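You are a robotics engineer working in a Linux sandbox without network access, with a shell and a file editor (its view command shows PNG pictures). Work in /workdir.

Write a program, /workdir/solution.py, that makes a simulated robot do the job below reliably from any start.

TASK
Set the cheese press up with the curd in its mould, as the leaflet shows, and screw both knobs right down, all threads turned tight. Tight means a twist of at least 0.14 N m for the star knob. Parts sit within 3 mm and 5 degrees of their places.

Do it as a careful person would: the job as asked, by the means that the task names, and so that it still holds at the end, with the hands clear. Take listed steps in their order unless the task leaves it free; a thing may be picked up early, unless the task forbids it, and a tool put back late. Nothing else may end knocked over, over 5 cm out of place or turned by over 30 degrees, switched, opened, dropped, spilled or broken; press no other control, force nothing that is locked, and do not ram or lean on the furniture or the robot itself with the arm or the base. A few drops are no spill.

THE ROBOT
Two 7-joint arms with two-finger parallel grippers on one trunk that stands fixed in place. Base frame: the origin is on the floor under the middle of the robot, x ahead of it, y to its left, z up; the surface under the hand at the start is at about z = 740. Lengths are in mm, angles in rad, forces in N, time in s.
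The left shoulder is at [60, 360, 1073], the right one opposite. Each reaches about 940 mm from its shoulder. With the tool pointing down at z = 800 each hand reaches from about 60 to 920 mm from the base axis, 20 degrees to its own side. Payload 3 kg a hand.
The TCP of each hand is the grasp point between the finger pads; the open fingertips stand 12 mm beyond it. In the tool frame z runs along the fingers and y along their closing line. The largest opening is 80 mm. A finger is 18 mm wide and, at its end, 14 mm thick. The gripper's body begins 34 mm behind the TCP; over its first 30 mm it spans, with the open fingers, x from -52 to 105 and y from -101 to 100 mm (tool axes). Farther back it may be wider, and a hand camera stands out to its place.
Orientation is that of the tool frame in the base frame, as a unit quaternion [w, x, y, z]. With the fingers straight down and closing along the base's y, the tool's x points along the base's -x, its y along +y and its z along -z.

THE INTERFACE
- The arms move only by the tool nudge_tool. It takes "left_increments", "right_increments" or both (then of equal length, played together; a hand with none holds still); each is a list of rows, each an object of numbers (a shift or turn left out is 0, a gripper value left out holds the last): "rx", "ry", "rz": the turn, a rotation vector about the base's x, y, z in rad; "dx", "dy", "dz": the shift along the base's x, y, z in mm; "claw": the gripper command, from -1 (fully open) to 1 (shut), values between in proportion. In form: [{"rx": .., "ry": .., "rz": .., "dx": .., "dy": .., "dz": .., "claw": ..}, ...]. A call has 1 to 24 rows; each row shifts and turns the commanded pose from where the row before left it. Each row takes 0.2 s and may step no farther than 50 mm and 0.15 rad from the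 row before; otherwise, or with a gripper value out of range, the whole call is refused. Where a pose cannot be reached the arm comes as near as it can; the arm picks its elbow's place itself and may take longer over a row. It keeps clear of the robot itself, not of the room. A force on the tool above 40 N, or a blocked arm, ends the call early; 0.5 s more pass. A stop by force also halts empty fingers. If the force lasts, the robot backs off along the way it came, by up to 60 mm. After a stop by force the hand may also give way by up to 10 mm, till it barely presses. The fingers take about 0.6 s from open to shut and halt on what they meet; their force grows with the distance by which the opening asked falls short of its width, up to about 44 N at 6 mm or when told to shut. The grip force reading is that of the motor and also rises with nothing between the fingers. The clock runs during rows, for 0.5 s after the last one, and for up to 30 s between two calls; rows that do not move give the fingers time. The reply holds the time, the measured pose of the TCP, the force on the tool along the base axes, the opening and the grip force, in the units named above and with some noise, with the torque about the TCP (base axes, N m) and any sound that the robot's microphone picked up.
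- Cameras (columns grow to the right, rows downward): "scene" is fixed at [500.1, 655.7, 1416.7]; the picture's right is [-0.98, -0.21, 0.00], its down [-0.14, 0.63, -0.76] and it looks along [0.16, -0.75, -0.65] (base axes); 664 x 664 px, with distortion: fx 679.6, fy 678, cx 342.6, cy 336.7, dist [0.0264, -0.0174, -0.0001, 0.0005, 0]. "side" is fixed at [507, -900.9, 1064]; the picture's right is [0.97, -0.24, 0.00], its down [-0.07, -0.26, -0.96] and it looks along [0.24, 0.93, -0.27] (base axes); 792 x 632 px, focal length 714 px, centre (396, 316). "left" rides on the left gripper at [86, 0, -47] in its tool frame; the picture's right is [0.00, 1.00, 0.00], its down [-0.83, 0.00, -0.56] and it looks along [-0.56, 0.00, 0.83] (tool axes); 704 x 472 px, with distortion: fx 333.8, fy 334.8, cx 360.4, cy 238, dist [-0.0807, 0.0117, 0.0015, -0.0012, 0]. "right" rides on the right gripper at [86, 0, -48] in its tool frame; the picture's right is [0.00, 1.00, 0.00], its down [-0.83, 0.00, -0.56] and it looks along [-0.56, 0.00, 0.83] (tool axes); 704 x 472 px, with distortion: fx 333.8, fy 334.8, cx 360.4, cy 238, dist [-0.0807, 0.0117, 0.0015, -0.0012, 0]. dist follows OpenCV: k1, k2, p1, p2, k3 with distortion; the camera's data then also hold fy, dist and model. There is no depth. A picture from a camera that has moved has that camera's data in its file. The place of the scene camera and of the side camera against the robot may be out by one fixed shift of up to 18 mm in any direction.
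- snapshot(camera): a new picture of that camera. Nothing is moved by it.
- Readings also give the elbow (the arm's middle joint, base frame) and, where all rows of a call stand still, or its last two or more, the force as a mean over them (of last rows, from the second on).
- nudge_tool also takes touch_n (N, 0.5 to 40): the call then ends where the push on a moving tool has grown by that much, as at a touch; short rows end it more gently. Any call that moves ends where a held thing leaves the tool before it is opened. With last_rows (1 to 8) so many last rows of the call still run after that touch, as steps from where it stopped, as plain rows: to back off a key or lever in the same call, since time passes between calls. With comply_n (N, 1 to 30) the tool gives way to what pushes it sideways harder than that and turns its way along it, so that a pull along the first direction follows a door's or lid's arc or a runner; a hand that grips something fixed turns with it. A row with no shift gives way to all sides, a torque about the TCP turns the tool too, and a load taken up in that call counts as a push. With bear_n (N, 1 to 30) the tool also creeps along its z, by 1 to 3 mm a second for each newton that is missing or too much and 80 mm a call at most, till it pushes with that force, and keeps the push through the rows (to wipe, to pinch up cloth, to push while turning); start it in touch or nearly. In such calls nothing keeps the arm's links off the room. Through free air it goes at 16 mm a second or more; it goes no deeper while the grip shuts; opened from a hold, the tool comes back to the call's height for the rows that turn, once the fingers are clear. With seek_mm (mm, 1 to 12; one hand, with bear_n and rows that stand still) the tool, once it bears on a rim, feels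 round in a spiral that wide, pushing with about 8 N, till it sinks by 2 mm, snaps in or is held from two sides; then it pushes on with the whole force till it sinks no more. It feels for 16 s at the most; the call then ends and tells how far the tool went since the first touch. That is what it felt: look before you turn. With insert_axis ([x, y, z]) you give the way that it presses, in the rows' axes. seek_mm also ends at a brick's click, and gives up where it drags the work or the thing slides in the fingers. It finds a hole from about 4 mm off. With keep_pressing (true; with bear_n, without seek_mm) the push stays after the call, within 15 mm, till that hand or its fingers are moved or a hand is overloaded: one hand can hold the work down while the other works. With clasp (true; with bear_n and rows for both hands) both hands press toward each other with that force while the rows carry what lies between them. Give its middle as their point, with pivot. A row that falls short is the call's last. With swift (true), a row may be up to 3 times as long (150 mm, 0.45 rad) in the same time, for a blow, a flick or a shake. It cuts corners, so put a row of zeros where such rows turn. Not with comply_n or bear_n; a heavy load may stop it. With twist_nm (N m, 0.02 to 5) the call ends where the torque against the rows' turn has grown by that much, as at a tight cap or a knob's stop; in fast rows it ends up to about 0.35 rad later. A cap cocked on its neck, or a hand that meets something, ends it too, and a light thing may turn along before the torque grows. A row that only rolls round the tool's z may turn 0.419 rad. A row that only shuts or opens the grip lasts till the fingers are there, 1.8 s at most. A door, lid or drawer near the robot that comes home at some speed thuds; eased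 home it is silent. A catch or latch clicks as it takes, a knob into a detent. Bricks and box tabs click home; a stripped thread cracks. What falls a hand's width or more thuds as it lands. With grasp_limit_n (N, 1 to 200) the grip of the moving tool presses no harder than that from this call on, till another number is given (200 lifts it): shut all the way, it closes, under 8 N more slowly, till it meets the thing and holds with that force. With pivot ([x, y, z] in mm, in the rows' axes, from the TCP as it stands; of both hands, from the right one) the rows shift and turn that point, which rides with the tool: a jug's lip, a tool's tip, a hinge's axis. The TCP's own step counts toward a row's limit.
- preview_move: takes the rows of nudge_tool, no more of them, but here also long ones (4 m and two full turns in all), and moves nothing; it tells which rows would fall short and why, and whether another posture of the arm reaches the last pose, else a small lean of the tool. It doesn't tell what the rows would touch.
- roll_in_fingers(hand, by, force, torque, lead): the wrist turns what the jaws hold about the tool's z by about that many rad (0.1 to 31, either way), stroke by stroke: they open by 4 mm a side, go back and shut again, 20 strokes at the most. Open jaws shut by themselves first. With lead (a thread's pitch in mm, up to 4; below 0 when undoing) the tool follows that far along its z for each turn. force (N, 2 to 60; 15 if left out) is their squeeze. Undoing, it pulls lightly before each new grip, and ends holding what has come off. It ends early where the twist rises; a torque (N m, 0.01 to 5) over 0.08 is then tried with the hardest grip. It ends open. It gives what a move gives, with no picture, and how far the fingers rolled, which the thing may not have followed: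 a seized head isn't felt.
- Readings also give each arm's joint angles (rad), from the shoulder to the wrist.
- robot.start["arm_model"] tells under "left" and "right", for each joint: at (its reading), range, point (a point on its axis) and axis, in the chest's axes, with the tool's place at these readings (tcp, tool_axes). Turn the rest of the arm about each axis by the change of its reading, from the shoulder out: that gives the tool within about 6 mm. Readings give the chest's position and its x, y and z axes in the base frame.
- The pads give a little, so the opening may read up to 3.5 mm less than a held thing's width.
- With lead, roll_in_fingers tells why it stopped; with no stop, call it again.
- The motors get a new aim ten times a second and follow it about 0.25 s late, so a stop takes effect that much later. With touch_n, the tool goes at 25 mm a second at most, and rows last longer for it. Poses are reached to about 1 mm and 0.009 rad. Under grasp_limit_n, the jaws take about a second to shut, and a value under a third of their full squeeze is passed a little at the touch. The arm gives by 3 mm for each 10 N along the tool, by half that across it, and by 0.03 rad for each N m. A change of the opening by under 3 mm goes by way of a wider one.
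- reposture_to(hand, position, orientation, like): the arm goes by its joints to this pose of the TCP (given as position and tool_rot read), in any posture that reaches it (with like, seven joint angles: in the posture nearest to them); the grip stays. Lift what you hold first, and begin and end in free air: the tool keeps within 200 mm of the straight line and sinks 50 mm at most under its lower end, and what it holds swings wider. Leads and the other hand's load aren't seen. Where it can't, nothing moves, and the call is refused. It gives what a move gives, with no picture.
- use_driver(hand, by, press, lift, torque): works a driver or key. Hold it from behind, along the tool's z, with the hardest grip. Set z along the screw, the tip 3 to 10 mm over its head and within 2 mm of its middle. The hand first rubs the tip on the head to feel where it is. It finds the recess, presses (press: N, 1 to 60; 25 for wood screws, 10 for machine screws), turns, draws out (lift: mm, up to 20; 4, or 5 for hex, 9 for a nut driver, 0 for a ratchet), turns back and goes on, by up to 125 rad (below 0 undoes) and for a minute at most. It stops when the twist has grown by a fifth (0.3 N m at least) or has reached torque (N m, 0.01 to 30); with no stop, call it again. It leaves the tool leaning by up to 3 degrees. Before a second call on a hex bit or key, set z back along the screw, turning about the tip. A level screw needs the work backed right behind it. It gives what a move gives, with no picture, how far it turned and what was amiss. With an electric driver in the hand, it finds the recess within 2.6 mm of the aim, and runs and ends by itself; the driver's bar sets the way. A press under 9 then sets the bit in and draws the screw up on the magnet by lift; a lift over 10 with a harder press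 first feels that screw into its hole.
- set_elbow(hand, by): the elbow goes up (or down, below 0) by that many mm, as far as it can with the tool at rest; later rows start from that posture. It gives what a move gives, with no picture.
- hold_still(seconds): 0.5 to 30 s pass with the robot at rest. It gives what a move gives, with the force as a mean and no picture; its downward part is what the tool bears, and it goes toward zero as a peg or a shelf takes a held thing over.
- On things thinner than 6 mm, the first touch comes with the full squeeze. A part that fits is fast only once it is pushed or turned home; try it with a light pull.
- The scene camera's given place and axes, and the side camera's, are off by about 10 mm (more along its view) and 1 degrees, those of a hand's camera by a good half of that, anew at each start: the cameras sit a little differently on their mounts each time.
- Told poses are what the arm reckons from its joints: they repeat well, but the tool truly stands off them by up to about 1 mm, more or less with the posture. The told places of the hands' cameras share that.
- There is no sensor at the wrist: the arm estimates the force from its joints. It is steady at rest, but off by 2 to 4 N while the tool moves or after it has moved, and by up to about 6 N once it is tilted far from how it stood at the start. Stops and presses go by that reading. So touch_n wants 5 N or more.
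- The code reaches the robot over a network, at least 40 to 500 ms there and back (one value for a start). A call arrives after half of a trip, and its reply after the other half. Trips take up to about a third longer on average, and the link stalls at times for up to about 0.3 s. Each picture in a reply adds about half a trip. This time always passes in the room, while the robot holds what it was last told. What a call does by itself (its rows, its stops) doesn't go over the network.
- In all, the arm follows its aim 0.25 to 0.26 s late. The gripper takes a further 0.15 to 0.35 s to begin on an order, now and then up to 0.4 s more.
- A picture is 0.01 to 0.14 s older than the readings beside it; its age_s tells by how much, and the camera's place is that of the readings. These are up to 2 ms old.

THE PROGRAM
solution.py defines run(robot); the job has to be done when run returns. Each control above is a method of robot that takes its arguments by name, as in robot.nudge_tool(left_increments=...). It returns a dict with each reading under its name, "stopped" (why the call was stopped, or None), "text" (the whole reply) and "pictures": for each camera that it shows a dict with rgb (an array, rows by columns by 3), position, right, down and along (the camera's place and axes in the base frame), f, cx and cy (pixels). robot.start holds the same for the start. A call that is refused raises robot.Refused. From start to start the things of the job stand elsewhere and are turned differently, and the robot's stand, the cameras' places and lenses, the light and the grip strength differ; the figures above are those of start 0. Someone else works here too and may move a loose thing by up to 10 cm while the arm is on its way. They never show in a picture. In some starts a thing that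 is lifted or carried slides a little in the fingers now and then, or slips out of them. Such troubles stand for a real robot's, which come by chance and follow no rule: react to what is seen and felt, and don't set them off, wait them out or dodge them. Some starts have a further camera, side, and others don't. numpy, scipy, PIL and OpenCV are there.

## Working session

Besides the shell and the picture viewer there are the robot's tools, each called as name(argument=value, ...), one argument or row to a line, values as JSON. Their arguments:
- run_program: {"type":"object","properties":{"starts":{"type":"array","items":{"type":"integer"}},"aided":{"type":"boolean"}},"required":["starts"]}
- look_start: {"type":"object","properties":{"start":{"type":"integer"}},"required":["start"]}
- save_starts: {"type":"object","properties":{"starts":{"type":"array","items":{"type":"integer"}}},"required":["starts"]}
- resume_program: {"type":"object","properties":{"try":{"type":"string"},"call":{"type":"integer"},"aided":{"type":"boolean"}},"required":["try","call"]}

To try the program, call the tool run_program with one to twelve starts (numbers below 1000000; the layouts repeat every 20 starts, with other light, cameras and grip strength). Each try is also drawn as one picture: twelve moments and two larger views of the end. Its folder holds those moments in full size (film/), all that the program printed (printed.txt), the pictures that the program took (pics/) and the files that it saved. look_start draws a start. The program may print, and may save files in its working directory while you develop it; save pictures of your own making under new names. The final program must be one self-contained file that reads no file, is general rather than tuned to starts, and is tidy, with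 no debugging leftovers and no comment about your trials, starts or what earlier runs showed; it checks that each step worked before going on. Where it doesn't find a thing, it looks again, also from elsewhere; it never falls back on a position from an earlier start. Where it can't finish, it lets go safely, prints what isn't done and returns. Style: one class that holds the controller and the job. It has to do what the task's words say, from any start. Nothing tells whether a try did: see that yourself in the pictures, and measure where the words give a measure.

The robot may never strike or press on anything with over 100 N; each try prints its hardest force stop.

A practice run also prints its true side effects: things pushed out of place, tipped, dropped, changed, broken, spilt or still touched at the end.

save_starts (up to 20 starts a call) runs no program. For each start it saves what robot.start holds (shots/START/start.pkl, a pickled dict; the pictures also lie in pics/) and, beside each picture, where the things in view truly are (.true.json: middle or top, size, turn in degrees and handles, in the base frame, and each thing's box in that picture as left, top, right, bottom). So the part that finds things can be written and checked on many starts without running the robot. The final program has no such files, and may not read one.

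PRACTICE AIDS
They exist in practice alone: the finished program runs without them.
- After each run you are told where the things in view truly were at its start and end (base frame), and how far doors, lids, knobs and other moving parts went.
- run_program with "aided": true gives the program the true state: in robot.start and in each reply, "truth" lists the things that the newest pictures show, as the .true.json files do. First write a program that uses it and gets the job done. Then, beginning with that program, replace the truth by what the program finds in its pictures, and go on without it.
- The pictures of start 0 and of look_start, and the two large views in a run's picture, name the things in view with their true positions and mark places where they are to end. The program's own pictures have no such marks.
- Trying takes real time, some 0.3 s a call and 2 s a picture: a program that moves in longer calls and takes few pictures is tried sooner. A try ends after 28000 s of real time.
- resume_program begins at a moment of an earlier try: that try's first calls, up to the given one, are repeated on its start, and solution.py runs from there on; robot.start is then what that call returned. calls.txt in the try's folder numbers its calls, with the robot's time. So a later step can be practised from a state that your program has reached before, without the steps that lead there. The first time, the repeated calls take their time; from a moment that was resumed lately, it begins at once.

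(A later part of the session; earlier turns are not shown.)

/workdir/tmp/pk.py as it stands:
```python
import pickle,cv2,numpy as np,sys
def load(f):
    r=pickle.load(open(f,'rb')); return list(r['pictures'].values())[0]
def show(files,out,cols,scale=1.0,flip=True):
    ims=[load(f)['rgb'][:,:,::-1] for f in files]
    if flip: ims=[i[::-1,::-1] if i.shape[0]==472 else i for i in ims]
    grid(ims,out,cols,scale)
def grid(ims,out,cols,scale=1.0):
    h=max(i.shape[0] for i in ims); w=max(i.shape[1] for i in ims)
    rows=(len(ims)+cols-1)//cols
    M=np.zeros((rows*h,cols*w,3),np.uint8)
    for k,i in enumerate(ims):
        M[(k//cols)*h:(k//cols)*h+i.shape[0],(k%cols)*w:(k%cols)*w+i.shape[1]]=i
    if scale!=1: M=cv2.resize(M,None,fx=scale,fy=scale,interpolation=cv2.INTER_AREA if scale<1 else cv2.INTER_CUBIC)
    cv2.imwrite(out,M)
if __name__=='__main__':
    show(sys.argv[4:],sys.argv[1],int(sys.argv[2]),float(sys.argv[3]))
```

```bash
cd /workdir && ls -la . src tmp
```

```text
.:
total 40
drwxr-xr-x  8 agent agent 4096 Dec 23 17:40 .
drwxr-xr-x 22 root  root  4096 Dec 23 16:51 ..
drwxr-xr-x  2 agent agent 4096 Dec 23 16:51 pics
drwxr-xr-x  8 agent agent 4096 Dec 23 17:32 runs
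drwxr-xr-x 22 agent agent 4096 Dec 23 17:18 shots
-rw-r--r--  1 agent agent 2807 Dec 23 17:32 solution.py
drwxr-xr-x  2 agent agent 4096 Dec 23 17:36 src
drwxr-xr-x  3 agent agent 4096 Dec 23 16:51 start0
drwxr-xr-x  2 agent agent 4096 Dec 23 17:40 tmp

src:
total 32
drwxr-xr-x 2 agent agent 4096 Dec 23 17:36 .
drwxr-xr-x 8 agent agent 4096 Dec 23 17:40 ..
-rw-r--r-- 1 agent agent 2055 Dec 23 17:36 a_geom.py
-rw-r--r-- 1 agent agent 7093 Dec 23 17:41 b_models.py
-rw-r--r-- 1 agent agent 9485 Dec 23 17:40 c_vision.py

tmp:
total 7232
drwxr-xr-x 2 agent agent    4096 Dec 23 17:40 .
drwxr-xr-x 8 agent agent    4096 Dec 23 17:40 ..
-rw-r--r-- 1 agent agent    3277 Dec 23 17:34 ba.py
-rw-r--r-- 1 agent agent    5637 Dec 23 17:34 ba_left0.pkl
-rw-r--r-- 1 agent agent    5637 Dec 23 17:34 ba_left1.pkl
-rw-r--r-- 1 agent agent    3282 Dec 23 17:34 ba_right0.pkl
-rw-r--r-- 1 agent agent    3282 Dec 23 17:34 ba_right1.pkl
-rw-r--r-- 1 agent agent    2179 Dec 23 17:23 base.py
-rw-r--r-- 1 agent agent     470 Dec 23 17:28 c.py
-rw-r--r-- 1 agent agent    1741 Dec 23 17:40 dev.py
-rw-r--r-- 1 agent agent    6884 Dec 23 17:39 dims.pkl
-rw-r--r-- 1 agent agent    9173 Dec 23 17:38 dims.py
-rw-r--r-- 1 agent agent    1345 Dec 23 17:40 fing.py
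-rw-r--r-- 1 agent agent    4098 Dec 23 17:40 fing2.py
-rw-r--r-- 1 agent agent     866 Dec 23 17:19 lay.py
-rw-r--r-- 1 agent agent    3962 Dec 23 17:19 lay.txt
-rw-r--r-- 1 agent agent 1058457 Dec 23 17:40 m1.png
-rw-r--r-- 1 agent agent 3334378 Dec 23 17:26 m2.png
-rw-r--r-- 1 agent agent 2897088 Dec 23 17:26 m3.png
-rw-r--r-- 1 agent agent     593 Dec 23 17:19 mont.py
-rw-r--r-- 1 agent agent    1461 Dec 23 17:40 mounts.pkl
-rw-r--r-- 1 agent agent     840 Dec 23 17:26 pk.py
-rw-r--r-- 1 agent agent    1780 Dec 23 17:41 z.py
```

```bash
cd /workdir && cat src/a_geom.py src/b_models.py src/c_vision.py
```

```text
"""Assembles the cheese press as its leaflet shows and screws both knobs down.

Every thing is known by a small solid model. Models are fitted to the edges in the hand
cameras' pictures, both where they lie and while they are held; grips and paths are chosen
against the same models. Lengths are in mm, angles in rad, poses are 4 x 4 matrices.
"""
import itertools
import math
from types import SimpleNamespace as Record

import cv2
import numpy as np
from scipy.spatial.transform import Rotation

# ---------------------------------------------------------------- geometry

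X, Y, Z = np.eye(3)
DEG = math.pi / 180


def unit(v):
    return v / np.maximum(np.linalg.norm(v, axis=-1, keepdims=True), 1e-9)


def wrap(angle):
    return (angle + math.pi) % (2 * math.pi) - math.pi


def shift(x=0.0, y=0.0, z=0.0):
    pose = np.eye(4)
    pose[:3, 3] = x, y, z
    return pose


def turn(vector):
    pose = np.eye(4)
    pose[:3, :3] = cv2.Rodrigues(np.array(vector, float))[0]
    return pose


def turn_between(a, b):
    """The shortest turn that takes direction a to direction b."""
    axis = np.cross(a, b)
    return turn(unit(axis) * math.atan2(np.linalg.norm(axis), np.dot(a, b)))


def turn_vector(pose):
    return Rotation.from_matrix(pose[:3, :3]).as_rotvec()


def angle_between(a, b):
    return math.atan2(np.linalg.norm(np.cross(a, b)), np.dot(a, b))


def inverse(pose):
    back = np.eye(4)
    back[:3, :3] = pose[:3, :3].T
    back[:3, 3] = -pose[:3, :3].T @ pose[:3, 3]
    return back


def carry(pose, points):
    return np.asarray(points, float) @ pose[:3, :3].T + pose[:3, 3]


def nudged(pose, change):
    """The pose shifted by change[:3] and turned about its own origin by change[3:6]."""
    moved = turn(change[3:6]) @ pose
    moved[:3, 3] = pose[:3, 3] + change[:3]
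    return moved


def difference(start, end):
    """The change for which nudged(start, change) is end."""
    return np.r_[end[:3, 3] - start[:3, 3], turn_vector(end @ inverse(start))]


def heading(pose):
    return math.atan2(pose[1, 0], pose[0, 0])


# ---------------------------------------------------------------- solid models

def circle(radius, z, x=0.0, y=0.0, gap=2.0):
    """Points and tangents along a level circle."""
    angles = np.linspace(0, 2 * math.pi, max(10, int(2 * math.pi * radius / gap)), endpoint=False)
    cos, sin = np.cos(angles), np.sin(angles)
    return np.c_[x + radius * cos, y + radius * sin, z + 0 * cos, -sin, cos, 0 * cos]


def line(a, b, gap=2.0):
    """Points and tangents along a straight edge."""
    a, b = np.array(a, float), np.array(b, float)
    count = max(2, int(np.linalg.norm(b - a) / gap))
    share = (np.arange(count)[:, None] + 0.5) / count
    return np.c_[a + share * (b - a), np.tile(unit(b - a), (count, 1))]


def rectangle(half_x, half_y, z, gap):
    corners = [(half_x, half_y, z), (-half_x, half_y, z), (-half_x, -half_y, z), (half_x, -half_y, z)]
    return np.vstack([line(corners[k - 1], corners[k], gap) for k in range(4)])


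def block_edges(half_x, half_y, low, high, gap):
    posts = [line((x, y, low), (x, y, high), gap) for x in (-half_x, half_x) for y in (-half_y, half_y)]
    return np.vstack([rectangle(half_x, half_y, low, gap), rectangle(half_x, half_y, high, gap)] + posts)


def model(edges, tubes=(), boxes=(), walls=(), **facts):
    """tubes: x, y, bore radius, outer radius, low z, high z. boxes: low corner, high corner.
    walls: x, y, radius, low z, high z of the round walls whose outline shows against the ground."""
    return Record(edges=np.vstack(edges), tubes=np.array(tubes, float).reshape(-1, 6),
                  boxes=np.array(boxes, float).reshape(-1, 2, 3), walls=list(walls), **facts)


def star(radius, z):
    angles = np.linspace(0, 2 * math.pi, 60, endpoint=False)
    reach = radius + 1.45 * np.cos(6 * angles)
    points = np.c_[reach * np.cos(angles), reach * np.sin(angles), z + 0 * angles]
    return np.c_[points, unit(np.roll(points, -1, 0) - np.roll(points, 1, 0))]


def six_around(radius):
    return [(radius * math.cos(k * math.pi / 3), radius * math.sin(k * math.pi / 3)) for k in range(6)]


def beside_spout(edges):
    return edges[(edges[:, 1] > 0) | (np.abs(edges[:, 0]) > 12)]


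def bar_model(half_x, half_y, height):
    return model([block_edges(half_x, half_y, 0, height, 4.0)]
                 + [circle(4.9, z, x, gap=1.3) for x in RODS for z in (0, height)],
                 boxes=[((-half_x, -half_y, 0), (half_x, half_y, height))], height=height, radius=100.0)


def board_model(half_x, half_y, pegs=()):
    return model([rectangle(half_x, half_y, 7.7, 8.0)] + [circle(3.6, 19.6, x, y) for x, y in pegs],
                 [(x, y, 0, 3.6, 8, 20) for x, y in pegs], [((-half_x, -half_y, 0), (half_x, half_y, 7.7))],
                 height=8.0, radius=175.0)


RODS, ROD_TOP, DECK = (-80.0, 80.0), 205.5, 22.5
BASE_PINS = [(-15, -55), (15, -55), (-39.7, 39.7), (39.7, 39.7)]

# Each origin is the middle of the underside. The tray's spout and the base's close pins lie along -y.
SHAPES = {
    "base": model(
        [rectangle(109.8, 67.2, 22.2, 6.0)] + [circle(2.9, DECK, x, y) for x, y in BASE_PINS]
        + [circle(r, z, x) for x in RODS for r, z in ((3.0, 205.3), (3.9, 179.7), (7.8, 25.2))],
        [(x, 0, 0, r, DECK, z) for x in RODS for r, z in ((3.9, 203.8), (3.0, 205.3), (7.8, 25.2))]
        + [(x, y, 0, 2.9, DECK, 30.5) for x, y in BASE_PINS], [((-109.8, -67.2, 0), (109.8, 67.2, 22.2))],
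        [(x, 0, 3.9, low, high) for x in RODS for low, high in ((30, 179), (181, 203))],
        height=DECK, radius=130.0),
    "tray": model(
        [beside_spout(circle(r, z, gap=gap)) for r, z, gap in ((52, 17.1, 3), (48.9, 17.1, 3), (52, 0, 6), (48.9, 3, 8))]
        + [line((x, -53, 10), (x, -72, 10)) for x in (-11, -8, 8, 11)] + [line((-10.5, -74, 3), (10.5, -74, 3))]
        + [circle(2.7, 3, x, y)[::2] for x, y in six_around(35.5)],
        [(0, 0, 48.9, 52, 0, 17.1), (0, 0, 0, 52, 0, 3)] + [(x, y, 0, 2.7, 0, 9.5) for x, y in six_around(35.5)],
        [((-11, -74, 0), (11, -50, 3)), ((-11, -72, 0), (-8, -50, 10)), ((8, -72, 0), (11, -50, 10))],
        [(0, 0, 52, 0, 17)], height=17.1, radius=75.0),
    "mould": model([circle(r, z) for r in (32, 29.3) for z in (0, 64)], [(0, 0, 29.3, 32, 0, 64)],
                   walls=[(0, 0, 32, 0, 64)], height=64.0, radius=32.0),
    "curd": model([circle(24, 48), circle(27.1, 45), circle(27.1, 1.2)],
                  [(0, 0, 0, 27.1, 0, 45), (0, 0, 0, 24, 0, 48)], walls=[(0, 0, 27.1, 2, 45)], height=48.0, radius=27.0),
    "follower": model([circle(28, 7.4), circle(28, 1), circle(6.7, 27.6), circle(7.9, 26), circle(7.9, 7.4)],
                      [(0, 0, 0, 28, 0.9, 7.4), (0, 0, 0, 7.9, 0, 26), (0, 0, 0, 6.7, 0, 27.6)],
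                      walls=[(0, 0, 28, 1, 7.4), (0, 0, 7.9, 8, 26)], height=27.6, radius=28.0),
    "pusher": model([circle(r, z, gap=1.5) for r, z in ((17.8, 35), (8.5, 34.3), (17.8, 0), (8.5, 0.7))],
                    [(0, 0, 8.5, 17.8, 0.7, 34.3), (0, 0, 9.3, 17.8, 0, 35)], walls=[(0, 0, 17.8, 0, 35)],
                    height=35.0, radius=18.0),
    "oak bar": bar_model(97.7, 20.0, 17.7),
    "spring": model([circle(r, z, gap=1.3) for r, z in ((7.8, 28), (4.8, 28), (7.8, 2), (4.8, 2))],
                    [(0, 0, 4.8, 7.8, 2, 28)], walls=[(0, 0, 7.8, 2, 28)], height=30.0, radius=8.0),
    "red bar": bar_model(95.9, 11.9, 11.7),
    "collar": model([circle(r, z, gap=1.0) for r, low in ((11, 0), (5.5, 0), (4.5, 1.1)) for z in (low, 9 - low)],
                    [(0, 0, 4.5, 11, 1.1, 7.9), (0, 0, 5.5, 11, 0, 9)], walls=[(0, 0, 11, 0, 9)],
                    height=9.0, radius=11.0),
    "knob": model([star(15, 18.8), star(16.5, 17.2), star(16.5, 7.2)]
                  + [circle(r, z, gap=1.3) for r, z in ((7.55, 18.8), (4.25, 18), (8.7, 0))],
                  [(0, 0, 5.2, 15, 7.2, 18.4), (0, 0, 4.25, 8.7, 0, 18)]
                  + [(x, y, 0, 5, 7.2, 17.2) for x, y in six_around(12.9)],
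                  walls=[(0, 0, 8.7, 0, 7)], height=18.8, radius=18.0),
    "square board": board_model(124.8, 124.8),
    "peg board": board_model(114.9, 129.8, [(-80, -30), (-25, -30)]),
}


def pad_marks(opening):
    """The edges of the dark finger pads, in the tool's frame."""
    marks = [((8.75, 9.2, -4.5), (8.75, 9.2, 7.5)), ((7.75, 8.26, -5.66), (-7.75, 8.26, -5.66)),
             ((-8.75, 1, -5.66), (-8.75, 7.5, -5.66)), ((6.34, 1, 11.24), (6.34, 8.5, 11.24)),
             ((-8.75, -0.13, -4.5), (-8.75, -0.13, 0))]
    return model([line(*[(x, side * (opening / 2 + y), z) for x, y, z in mark], gap=1.0)
                  for side in (-1, 1) for mark in marks])


def fingers(opening):
    """The two fingers as boxes in the tool's frame."""
    boxes = []
    for side, (half, inner, outer, back, front) in itertools.product((-1, 1), (
            (8.8, 0, 14, -5.7, 9.5), (6.8, 0, 14, 9.5, 12.2), (9.5, 8, 21, -14, -5.7), (10.5, 13, 27, -34, -14))):
        near, far = sorted((side * (opening / 2 + inner), side * (opening / 2 + outer)))
        boxes.append(((-half, near, back), (half, far, front)))
    return Record(tubes=np.zeros((0, 6)), boxes=np.array(boxes))


# ---------------------------------------------------------------- fitting models to pictures

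OPPONENT = np.array([[1 / 3, 1 / 3, 1 / 3], [0.9, -0.9, 0.0], [0.35, 0.35, -0.7]], np.float32)


def make_view(hand, picture, position, opening):
    """A picture in brightness and two colour channels, with the pose of the tool that took it."""
    axes = np.array([picture["right"], picture["down"], picture["along"]], float).T
    tool = shift(*position)
    tool[:3, :3] = Rotation.from_matrix(axes @ CAMERA_MOUNT[:3, :3].T).as_matrix()
    image = cv2.transform(np.asarray(picture["rgb"], np.float32), OPPONENT)
    image[..., 1:] = cv2.GaussianBlur(image[..., 1:], (0, 0), 0.7)
    return Record(hand=hand, tool=tool, opening=opening, image=image,
                  focus=np.array([picture["f"], picture.get("fy", picture["f"])]),
                  centre=np.array([picture["cx"], picture["cy"]]),
                  dist=np.array(picture.get("dist", np.zeros(5)), float))


def project(view, points):
    """Pixels of points given in the camera's frame."""
    depth = np.maximum(points[..., 2], 1.0)
    x, y = np.clip(points[..., 0] / depth, -2, 2), np.clip(points[..., 1] / depth, -2, 2)
    k1, k2, p1, p2, k3 = view.dist
    r2 = x * x + y * y
    radial = 1 + r2 * (k1 + r2 * (k2 + r2 * k3))
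    return np.stack([x * radial + 2 * p1 * x * y + p2 * (r2 + 2 * x * x),
                     y * radial + 2 * p2 * x * y + p1 * (r2 + 2 * y * y)], -1) * view.focus + view.centre


def in_picture(view, pixels, margin=4):
    rows, columns = view.image.shape[:2]
    return ((pixels[..., 0] > margin) & (pixels[..., 0] < columns - 1 - margin)
            & (pixels[..., 1] > margin) & (pixels[..., 1] < rows - 1 - margin))


def sample(view, pixels):
    return cv2.remap(view.image, pixels.astype(np.float32), None, cv2.INTER_LINEAR, borderMode=cv2.BORDER_REPLICATE)


def hidden(shape, points, eye, grown=-0.15):
    """Which points the shape hides from the eye; all three are in the shape's frame."""
    ray = eye - points
    length = np.linalg.norm(ray, axis=1)
    ray = ray / length[:, None]
    ray[np.abs(ray) < 1e-9] = 1e-9
    blocked = np.zeros(len(points), bool)
    for low, high in shape.boxes:
        a, b = (low - grown - points) / ray, (high + grown - points) / ray
        blocked |= np.minimum(np.maximum(a, b).min(1), length) > np.maximum(np.minimum(a, b).max(1), 0) + 0.2
    flat = np.maximum((ray[:, :2] ** 2).sum(1), 1e-12)
    for x, y, bore, outer, low, high in shape.tubes:
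        offset = points[:, :2] - (x, y)
        middle = -(offset * ray[:, :2]).sum(1) / flat
        miss = (offset ** 2).sum(1) - middle ** 2 * flat
        half = np.sqrt(np.maximum((outer + grown) ** 2 - miss, 0) / flat)
        a, b = (low - grown - points[:, 2]) / ray[:, 2], (high + grown - points[:, 2]) / ray[:, 2]
        enter = np.maximum(np.maximum(np.minimum(a, b), middle - half), 0)
        leave = np.minimum(np.minimum(np.maximum(a, b), middle + half), length)
        inside = leave - enter
        if bore > 0:
            half = np.sqrt(np.maximum((bore - grown) ** 2 - miss, 0) / flat)
            inside -= np.maximum(np.minimum(leave, middle + half) - np.maximum(enter, middle - half), 0)
        blocked |= inside > 0.2
    return blocked


def edges_from(shape, eye):
    """The shape's sharp edges and the outlines of its round walls, as they stand for this eye."""
    found = [shape.edges]
    for x, y, radius, low, high in shape.walls:
        bearing = math.atan2(eye[1] - y, eye[0] - x)
        spread = math.acos(min(1.0, radius / max(math.hypot(eye[0] - x, eye[1] - y), 1e-6)))
        for angle in (bearing - spread, bearing + spread) if spread > 0.3 else ():
            foot = (x + radius * math.cos(angle), y + radius * math.sin(angle))
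            found.append(line((*foot, low), (*foot, high), max(1.0, (high - low) / 20)))
    return np.vstack(found)


def trace(view, shape, pose, blockers, reach):
    """Looks across each visible edge of the shape for edges in the picture, up to reach pixels off.
    pose is the shape's, and blockers are (shape, pose) pairs, all in the camera's frame."""
    eye = inverse(pose)[:3, 3]
    edges = edges_from(shape, eye)
    edges = edges[~hidden(shape, edges[:, :3], eye)]
    points = carry(pose, edges[:, :3])
    pixels = project(view, points)
    along = project(view, points + 0.1 * edges[:, 3:] @ pose[:3, :3].T) - pixels
    scale = np.linalg.norm(along, axis=1) * points[:, 2] / (0.1 * view.focus[0])
    keep = in_picture(view, pixels) & (points[:, 2] > 20) & (scale > 0.3)
    for other, where in blockers:
        back = inverse(where)
        keep &= ~hidden(other, carry(back, points), back[:3, 3], 0.4)
    if keep.sum() < 6:
        return None
    pixels, along = pixels[keep], unit(along[keep])
    normals = along[:, ::-1] * (1, -1)
    offsets = np.arange(-reach - 1, reach + 1.01, 0.5)
    grid = pixels[:, None] + offsets[:, None] * normals[:, None]
    profile = sum(sample(view, grid + side * along[:, None]) for side in (-0.9, 0.0, 0.9)) / 3
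    slope = np.linalg.norm(profile[:, 3:] - profile[:, :-3], axis=2) / 1.5
    contrast = slope / (0.5 * (profile[:, 3:, 0] + profile[:, :-3, 0]) + 30)
    left, middle, right = slope[:, :-2], slope[:, 1:-1], slope[:, 2:]
    nearby = cv2.dilate(slope, np.ones((1, 11), np.uint8))[:, 1:-1]
    strength = contrast[:, 1:-1] ** 2
    strength = strength / (strength + 0.03 ** 2) * ((middle > left) & (middle >= right) & (middle > 0.35 * nearby))
    places = offsets[2:-3] + 0.25 + 0.25 * (right - left) / np.maximum(2 * middle - left - right, 1e-6)
    best = np.argsort(-strength, axis=1)[:, :6]
    return Record(points=edges[keep, :3], pixels=pixels, normals=normals, reach=reach,
                  places=np.take_along_axis(places, best, 1), strength=np.take_along_axis(strength, best, 1))


def linearise(sights, change, reach):
    """Traces every sight, and gives how far each edge point moves across its edge for each parameter."""
    traces = []
    for sight in sights:
        pose = sight.pose(change)
        found = trace(sight.view, sight.shape, pose, sight.blockers, reach)
        if found is None:
            continue
        found.rates = np.zeros((len(found.points), len(change)))
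        for k in sight.depends:
            moved = carry(sight.pose(change + 1e-4 * np.eye(len(change))[k]), found.points)
            found.rates[:, k] = ((project(sight.view, moved) - found.pixels) * found.normals).sum(1) / 1e-4
        traces.append(found)
    if not traces:
        return None
    joined = {key: np.vstack([getattr(t, key) for t in traces]) for key in ("rates", "places", "strength")}
    weights = np.concatenate([np.full(len(t.points), min(1.0, 40 / len(t.points))) for t in traces])
    return Record(weights=weights, **joined)


def agreement(traced, step, width):
    """For each edge point and picture edge near it, how well they meet after a step of the parameters."""
    misses = (traced.rates @ step)[:, None] - traced.places
    return misses, traced.strength * np.exp(-0.5 * (misses / width) ** 2)


def search(sights, change, spread, reach):
    """A random search for the parameters that lay most edge points on picture edges."""
    draws = np.random.default_rng(0).standard_normal((5, 700, len(change)))
    for scale, width in ((1.0, 1.6), (0.4, 1.2)):
        traced = linearise(sights, change, reach)
        if traced is None:
            break
        offsets = np.arange(-reach, reach + 0.01, 0.5)
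        table = (traced.strength[:, :, None] * np.exp(-0.5 * ((offsets - traced.places[:, :, None]) / width) ** 2))
        table = np.pad(table.max(1) - 0.5 * table.max(1).mean(1, keepdims=True), ((0, 0), (1, 1)))
        seeds, rows = np.zeros((1, len(change))), np.arange(len(table))
        for draw, narrowing in zip(draws, (0.7, 0.35, 0.2, 0.1, 0.05)):
            steps = np.vstack([seeds, np.resize(seeds, draw.shape) + draw * spread * scale * narrowing])
            cells = np.clip(np.rint(2 * (steps @ traced.rates.T + reach) + 1), 0, table.shape[1] - 1).astype(int)
            score = table[rows, cells].mean(1) - 0.004 * (((change + steps) / spread) ** 2).sum(1)
            seeds = steps[np.argsort(-score)[:max(1, int(60 * narrowing))]]
        change = change + seeds[0]
    return change


def fit(sights, spread, reach=0, change=None):
    """Fits parameters, each known to about its spread, so that the models' edges meet the pictures'.
    Gives them and the share of the visible edge points that then lie on an edge."""
    spread = np.maximum(np.array(spread, float), 1e-6)
    change = np.zeros(len(spread)) if change is None else change
    if reach:
        change = search(sights, change, spread, reach)
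    for widths in ((2.0, 1.5, 1.2, 1.0), (1.0, 0.8, 0.7, 0.6), (0.6, 0.6, 0.6)):
        traced = linearise(sights, change, 5)
        if traced is None:
            return change, 0.0
        step = np.zeros(len(spread))
        for width in widths:
            misses, meets = agreement(traced, step, width)
            shares = meets / (meets.sum(1, keepdims=True) + 0.15) * (traced.weights / (0.6 * width) ** 2)[:, None]
            normal = traced.rates.T @ (traced.rates * shares.sum(1, keepdims=True)) + np.diag(spread ** -2.0)
            step -= np.linalg.solve(normal, traced.rates.T @ (shares * misses).sum(1) + (change + step) / spread ** 2)
        change = change + step
    return change, float(agreement(traced, step, 0.8)[1].max(1).mean())
```

```bash
cd /workdir && cat tmp/dev.py tmp/fing.py tmp/base.py solution.py | head -250; cat tmp/fing2.py
```

```text
import sys,glob,pickle,os
sys.path.insert(0,'/workdir/tmp')
from pk import grid
for _f in sorted(glob.glob('/workdir/src/[a-y]_*.py')): exec(compile(open(_f).read(),_f,'exec'))
np.set_printoptions(suppress=True,precision=3,linewidth=200)
if 'CAMERA_MOUNT' not in globals():
    CAMERA_MOUNT=shift(86,0,-47.5); CAMERA_MOUNT[:3,:3]=Rotation.from_matrix(np.array([[0,1,0],[-0.8269,0,-0.5624],[-0.5624,0,0.8269]]).T).as_matrix()
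def loadv(f):
    r=pickle.load(open(f,'rb')); h,p=list(r['pictures'].items())[0]; st=r['read']
    v=make_view(h,p,st[h+'_position'],st[h+'_grip_width']); v.rgb=p['rgb']; v.f=f; v.told=np.array(p['position']); return v
def overlay(v,items,size=360,pad=12,box=None,gamma=0.75,raw=False):
    U=[]
    for shape,pose,bl in items:
        t=trace(v,shape,pose,bl,3)
        if t is not None:
            ok=(t.strength*np.exp(-0.5*(t.places/0.8)**2)).max(1); U.append(np.c_[t.pixels,ok])
    U=np.vstack(U) if U else np.array([[352,236,0.]])
    if box is None:
        lo=U[:,:2].min(0)-pad; hi=U[:,:2].max(0)+pad; c=(lo+hi)/2; s=(hi-lo).max()
    else: c=np.array(box[:2],float); s=box[2]
    k=size/s; A=np.array([[-k,0,size/2+k*c[0]],[0,-k,size/2+k*c[1]]])
    im=cv2.warpAffine((255*(v.rgb[:,:,::-1]/255.)**gamma).astype(np.uint8),A,(size,size),flags=cv2.INTER_CUBIC)
    if not raw:
      for x,y,o in U:
        q=A@[x,y,1]; cv2.circle(im,(int(q[0]*16),int(q[1]*16)),14,(0,255,0) if o>0.4 else (255,0,255),-1,cv2.LINE_AA,4)
    return im
def truth(s):
    import json
    th={}
    for c in ['left','right','scene','side']:
        for t in json.load(open(f'/workdir/shots/{s%20}/pics/000_{c}.true.json'))['things']:
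            if 'size' in t: th[(t['name'],tuple(t['centre']))]=t
    return list(th.values())
from dev import *
from scipy.spatial import cKDTree
NAME={'cheese press base':'base','whey tray':'tray','cheese mould':'mould','fresh curd':'curd','cheese follower':'follower','pusher block':'pusher','oak pressure bar':'oak bar','press spring':'spring','red cross bar':'red bar','brass collar':'collar','star knob':'knob','cheese mould board':'square board','press spring board':'peg board'}
def tposes(s):
    return [(NAME[t['name']],shift(*t['centre'])@turn(Z*(t['yaw']+30*('knob' in t['name']))*DEG)@shift(0,11 if 'tray' in t['name'] else 0,-t['size'][2]/2),t['tilt']) for t in truth(s) if t['name'] in NAME]
if __name__=='__main__':
  M0,E0,P0=pickle.load(open('tmp/dims.pkl','rb'))
  ims=[]
  for f in ['runs/004_start0/left3.pkl','runs/004_start0/left4.pkl']:
    v=loadv(f); print(v.opening); w=v.opening/2; a=8.75
    ed=[]
    for s in(1,-1):
        for A,B in [((a,9.6,-7),(a,9.6,8)),((a,8.6,-7),(-a,8.6,-7)),((-a,.3,-7),(-a,8,-7)),((a-1,.5,11),(a-1,9,11)),((-a,0,-7),(-a,0,0)),((a,0,-7),(a,9,-7))]:
            ed.append(line((A[0],s*(w+A[1]),A[2]),(B[0],s*(w+B[1]),B[2]),1))
    sh=model(ed); C=inverse(nudged(CAMERA_MOUNT,np.r_[1.475,-0.029,2.441,-.0033,-.003,-.0078]))
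    for s in(1,-1):
        c=project(v,carry(C,[0,s*(w+6),0])); ims.append(overlay(v,[(sh,C,[])],600,box=(c[0],c[1],130),gamma=.6))
  grid(ims,'tmp/m1.png',2)
import numpy as np, cv2, pickle, math
from scipy.spatial.transform import Rotation as Rot
def q2R(q): return Rot.from_quat([q[1],q[2],q[3],q[0]]).as_matrix()
def R2q(R):
    q=Rot.from_matrix(R).as_quat(); return [float(q[3]),float(q[0]),float(q[1]),float(q[2])]
DOWN=np.array([[-1.,0,0],[0,1,0],[0,0,-1]])
def rz(a): return Rot.from_rotvec([0,0,a]).as_matrix()
def ry(a): return Rot.from_rotvec([0,a,0]).as_matrix()
def rx(a): return Rot.from_rotvec([a,0,0]).as_matrix()
class X:
    def __init__(s,robot):
        s.r=robot; s.last=robot.start; s.n=0
        s.cmd={h:(np.array(s.last[h+'_position'],float),q2R(s.last[h+'_tool_rot'])) for h in('left','right')}
    def pose(s,h): return np.array(s.last[h+'_position'],float),q2R(s.last[h+'_tool_rot'])
    def go(s,h,p,R=None,step=40,claw=None,**kw):
        p0,R0=s.pose(h)
        if R is None: R=R0
        d=np.array(p,float)-p0; w=Rot.from_matrix(R@R0.T).as_rotvec()
        n=max(1,int(np.ceil(np.linalg.norm(d)/step)),int(np.ceil(np.linalg.norm(w)/0.14)))
        row=dict(dx=d[0]/n,dy=d[1]/n,dz=d[2]/n,rx=w[0]/n,ry=w[1]/n,rz=w[2]/n)
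        row={k:float(v) for k,v in row.items()}
        if claw is not None: row['claw']=claw
        while n>0:
            k=min(n,24); n-=k
            s.last=s.r.nudge_tool(**{h+'_increments':[row]*k},**kw)
            if s.last['stopped']: print('STOP',s.last['stopped']); break
        return s.last
    def snap(s,cam,name):
        r=s.r.snapshot(camera=cam); 
        pic=r['pictures'][cam]
        pickle.dump(r,open(name+'.pkl','wb'))
        cv2.imwrite(name+'.png',pic['rgb'][:,:,::-1]); return r
CAMP=np.array([86.,0,-47.5]); CAMA=math.atan2(0.5624,0.8269)
CAMR=np.array([[0,1,0],[-0.8269,0,-0.5624],[-0.5624,0,0.8269]]).T
def look(target,dist,az,tilt):
    """tool pose: camera looks at target; tool yaw az, tilt (0: tool down, 0.6: camera straight down)"""
    R=rz(az)@ry(tilt)@DOWN
    c=np.array(target,float)-dist*(R@CAMR[:,2])
    return c-R@CAMP,R
def snap(s,cam,name):
    s.last=s.r.hold_still(seconds=0.5)
    r=s.r.snapshot(camera=cam); r['read']={k:v for k,v in s.last.items() if k!='pictures'}
    pickle.dump(r,open(name+'.pkl','wb')); return r
X.snap=snap
import numpy as np, cv2, pickle, math
from scipy.spatial.transform import Rotation as Rot
def q2R(q): return Rot.from_quat([q[1],q[2],q[3],q[0]]).as_matrix()
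def R2q(R):
    q=Rot.from_matrix(R).as_quat(); return [float(q[3]),float(q[0]),float(q[1]),float(q[2])]
DOWN=np.array([[-1.,0,0],[0,1,0],[0,0,-1]])
def rz(a): return Rot.from_rotvec([0,0,a]).as_matrix()
def ry(a): return Rot.from_rotvec([0,a,0]).as_matrix()
def rx(a): return Rot.from_rotvec([a,0,0]).as_matrix()
class X:
    def __init__(s,robot):
        s.r=robot; s.last=robot.start; s.n=0
        s.cmd={h:(np.array(s.last[h+'_position'],float),q2R(s.last[h+'_tool_rot'])) for h in('left','right')}
    def pose(s,h): return np.array(s.last[h+'_position'],float),q2R(s.last[h+'_tool_rot'])
    def go(s,h,p,R=None,step=40,claw=None,**kw):
        p0,R0=s.pose(h)
        if R is None: R=R0
        d=np.array(p,float)-p0; w=Rot.from_matrix(R@R0.T).as_rotvec()
        n=max(1,int(np.ceil(np.linalg.norm(d)/step)),int(np.ceil(np.linalg.norm(w)/0.14)))
        row=dict(dx=d[0]/n,dy=d[1]/n,dz=d[2]/n,rx=w[0]/n,ry=w[1]/n,rz=w[2]/n)
        row={k:float(v) for k,v in row.items()}
        if claw is not None: row['claw']=claw
        while n>0:
            k=min(n,24); n-=k
            s.last=s.r.nudge_tool(**{h+'_increments':[row]*k},**kw)
            if s.last['stopped']: print('STOP',s.last['stopped']); break
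        return s.last
    def snap(s,cam,name):
        r=s.r.snapshot(camera=cam); 
        pic=r['pictures'][cam]
        pickle.dump(r,open(name+'.pkl','wb'))
        cv2.imwrite(name+'.png',pic['rgb'][:,:,::-1]); return r
CAMP=np.array([86.,0,-47.5]); CAMA=math.atan2(0.5624,0.8269)
CAMR=np.array([[0,1,0],[-0.8269,0,-0.5624],[-0.5624,0,0.8269]]).T
def look(target,dist,az,tilt):
    """tool pose: camera looks at target; tool yaw az, tilt (0: tool down, 0.6: camera straight down)"""
    R=rz(az)@ry(tilt)@DOWN
    c=np.array(target,float)-dist*(R@CAMR[:,2])
    return c-R@CAMP,R
def snap(s,cam,name):
    s.last=s.r.hold_still(seconds=0.5)
    r=s.r.snapshot(camera=cam); r['read']={k:v for k,v in s.last.items() if k!='pictures'}
    pickle.dump(r,open(name+'.pkl','wb')); return r
X.snap=snap
def run(robot):
    x=X(robot)
    def view(h,c,yaw,tilt,name):
        R=rz(yaw)@ry(tilt)@DOWN; p=np.array(c,float)-R@CAMP
        r=x.go(h,p,R); e=np.linalg.norm(p-r[h+'_position'])
        if e>3: print(name,'short',e)
        x.snap(h,name)
    x.go('right',[520,-450,1040])
    for h,s in (('left',1),('right',-1)):
        view(h,(590,10*s,1090),0.35*s,0.3,h+'0')
        view(h,(600,230*s,1090),-0.6*s,0.3,h+'1')
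        view(h,(730,300*s,1040),0,0.12,h+'2')
        view(h,(600,460*s,1090),0,0.3,h+'3')
        x.go(h,[520,470*s,1040],DOWN,claw=0.6)
        x.snap(h,h+'4')
        x.go(h,[520,470*s,1040],DOWN,claw=-1)
from fing import *
def pads(p,w):
    a=8.75; ed=[]; z0=p['z0']
    for s in(1,-1):
        for A,B in [((a,p['t1'],-4.5),(a,p['t2'],7.5)),((a-1,p['t3'],z0),(-a+1,p['t3'],z0)),((-a,1,z0),(-a,7.5,z0)),((p['tx'],1,p['tz']),(p['tx'],8.5,p['tz'])),((-a,p['t0'],-4.5),(-a,p['t0'],0))][:5 if w>60 else 4]:
            ed.append(line((A[0],s*(w/2+A[1]),A[2]),(B[0],s*(w/2+B[1]),B[2]),1.013))
    return model(ed)
p=dict(z0=-5.6,t1=9.4,t2=9.4,t3=8.4,tx=7.3,tz=10.4,t0=0)
def fingers(w): return model([circle(1,0)],[],[((-9,w/2,-6),(9,w/2+14,12)),((-9,-w/2-14,-6),(9,-w/2,12)),((-11,w/2+8,-36),(11,w/2+27,-5)),((-11,-w/2-27,-36),(11,-w/2-8,-5))])
C=[]
for s in range(4):
    V=[loadv(f) for f in sorted(glob.glob(f'runs/004_start{s}/*.pkl')+(glob.glob('runs/003_start0/*.pkl') if s==0 else [])) if 'hand' not in f]
    for h in('left','right'):
        W=[v for v in V if v.hand==h]; W4=[v for v in W if 'left' in v.f or 'right' in v.f]
        S=[Record(view=v,shape=pads(p,v.opening),pose=lambda x:inverse(nudged(CAMERA_MOUNT,x)),blockers=[],depends=range(6)) for v in W4]
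        x,q=fit(S,[4,4,4,.006,.006,.006],34); M=nudged(CAMERA_MOUNT,x); print(s,h,x*[1,1,1,1e3,1e3,1e3],round(q,2))
        for v in W: v.e=np.zeros(6)
        C.append(Record(s=s,h=h,W=W,M=M,P=[[n,T,T.copy()] for n,T,t in tposes(s) if t==0 and n not in('spring',)]))
for it,wid in enumerate([3,2,2,1.5,1.2,1,.8,.7,.6,.6]):
    K=list(p); HP=np.eye(len(K))/1.0; gP=np.zeros(len(K)); keep=[]
    for c in C:
        V=c.W; o1=6; o2=o1+6*len(V); o3=o2+6*len(c.P); N=o3+len(K); H=np.zeros((N,N)); g=np.zeros(N)
        cam=lambda v,m=None,e=None: nudged(v.tool,v.e if e is None else e)@(c.M if m is None else m)
        for a,v in enumerate(V):
            for i,(n,T,_) in enumerate(c.P+[['pad',None,None]]):
                sh=pads(p,v.opening) if n=='pad' else SHAPES[n]; pose=inverse(c.M) if n=='pad' else inverse(cam(v))@T
                if np.linalg.norm(pose[:3,3])>520 or pose[2,3]<0: continue
                t=trace(v,sh,pose,[] if n=='pad' else [(fingers(v.opening),inverse(c.M))],7 if it<4 else 4)
                if t is None: continue
                cols=[];J=[]
                def add(cc,ps,pts,h=1e-4): cols.append(cc); J.append(((project(v,carry(ps,pts))-t.pixels)*t.normals).sum(1)/h)
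                for k in range(6):
                    d=np.eye(6)[k]*1e-4
                    if n=='pad': add(k,inverse(nudged(c.M,d)),t.points)
                    else: add(k,inverse(cam(v,m=nudged(c.M,d)))@T,t.points); add(o1+6*a+k,inverse(cam(v,e=v.e+d))@T,t.points); add(o2+6*i+k,inverse(cam(v))@nudged(T,d),t.points)
                if n=='pad':
                    idx=cKDTree(sh.edges[:,:3]).query(t.points)[1]
                    for k in K: add(o3+K.index(k),pose,pads({**p,k:p[k]+1e-4},v.opening).edges[idx,:3])
                J=np.array(J).T; m=t.strength*np.exp(-.5*(t.places/wid)**2); w=m/(m.sum(1,keepdims=True)+.15)/.3*min(1,60/len(J))*(0.3 if v.opening<60 and n=='pad' else 1)
                H[np.ix_(cols,cols)]+=J.T@(J*w.sum(1,keepdims=True)); g[cols]+=J.T@(w*t.places).sum(1)
        sg=np.r_[[30,30,30,.1,.1,.1],np.tile([.3,.3,.3,.0008,.0008,.0008],len(V)),np.tile([1.2,1.2,1.2,1e-5,1e-5,.02],len(c.P))]
        cur=np.r_[np.zeros(6),np.concatenate([v.e for v in V]),np.concatenate([difference(T0,T) for n,T,T0 in c.P])]
        A=np.linalg.inv(H[:o3,:o3]+np.diag(sg**-2)); b=g[:o3]-cur/sg**2; B=H[:o3,o3:]
        HP+=H[o3:,o3:]-B.T@A@B; gP+=g[o3:]-B.T@A@b; keep.append((A,b,B,o1,o2))
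    y=np.linalg.solve(HP,gP)
    for j,k in enumerate(K): p[k]+=y[j]
    for c,(A,b,B,o1,o2) in zip(C,keep):
        x=A@(b-B@y); c.M=nudged(c.M,x[:6])
        for a,v in enumerate(c.W): v.e=v.e+x[o1+6*a:o1+6*a+6]
        for i in range(len(c.P)): c.P[i][1]=nudged(c.P[i][1],x[o2+6*i:o2+6*i+6])
print({k:round(float(x),2) for k,x in p.items()},np.sqrt(np.diag(np.linalg.inv(HP))))
for c in C: print(c.s,c.h,difference(CAMERA_MOUNT,c.M)*[1,1,1,1e3,1e3,1e3],np.median([difference(T0,T)[:3] for n,T,T0 in c.P if abs(difference(T0,T)[:3]).sum()>.05],0))
pickle.dump({(c.s,c.h):c.M for c in C},open('tmp/mounts.pkl','wb'))
```

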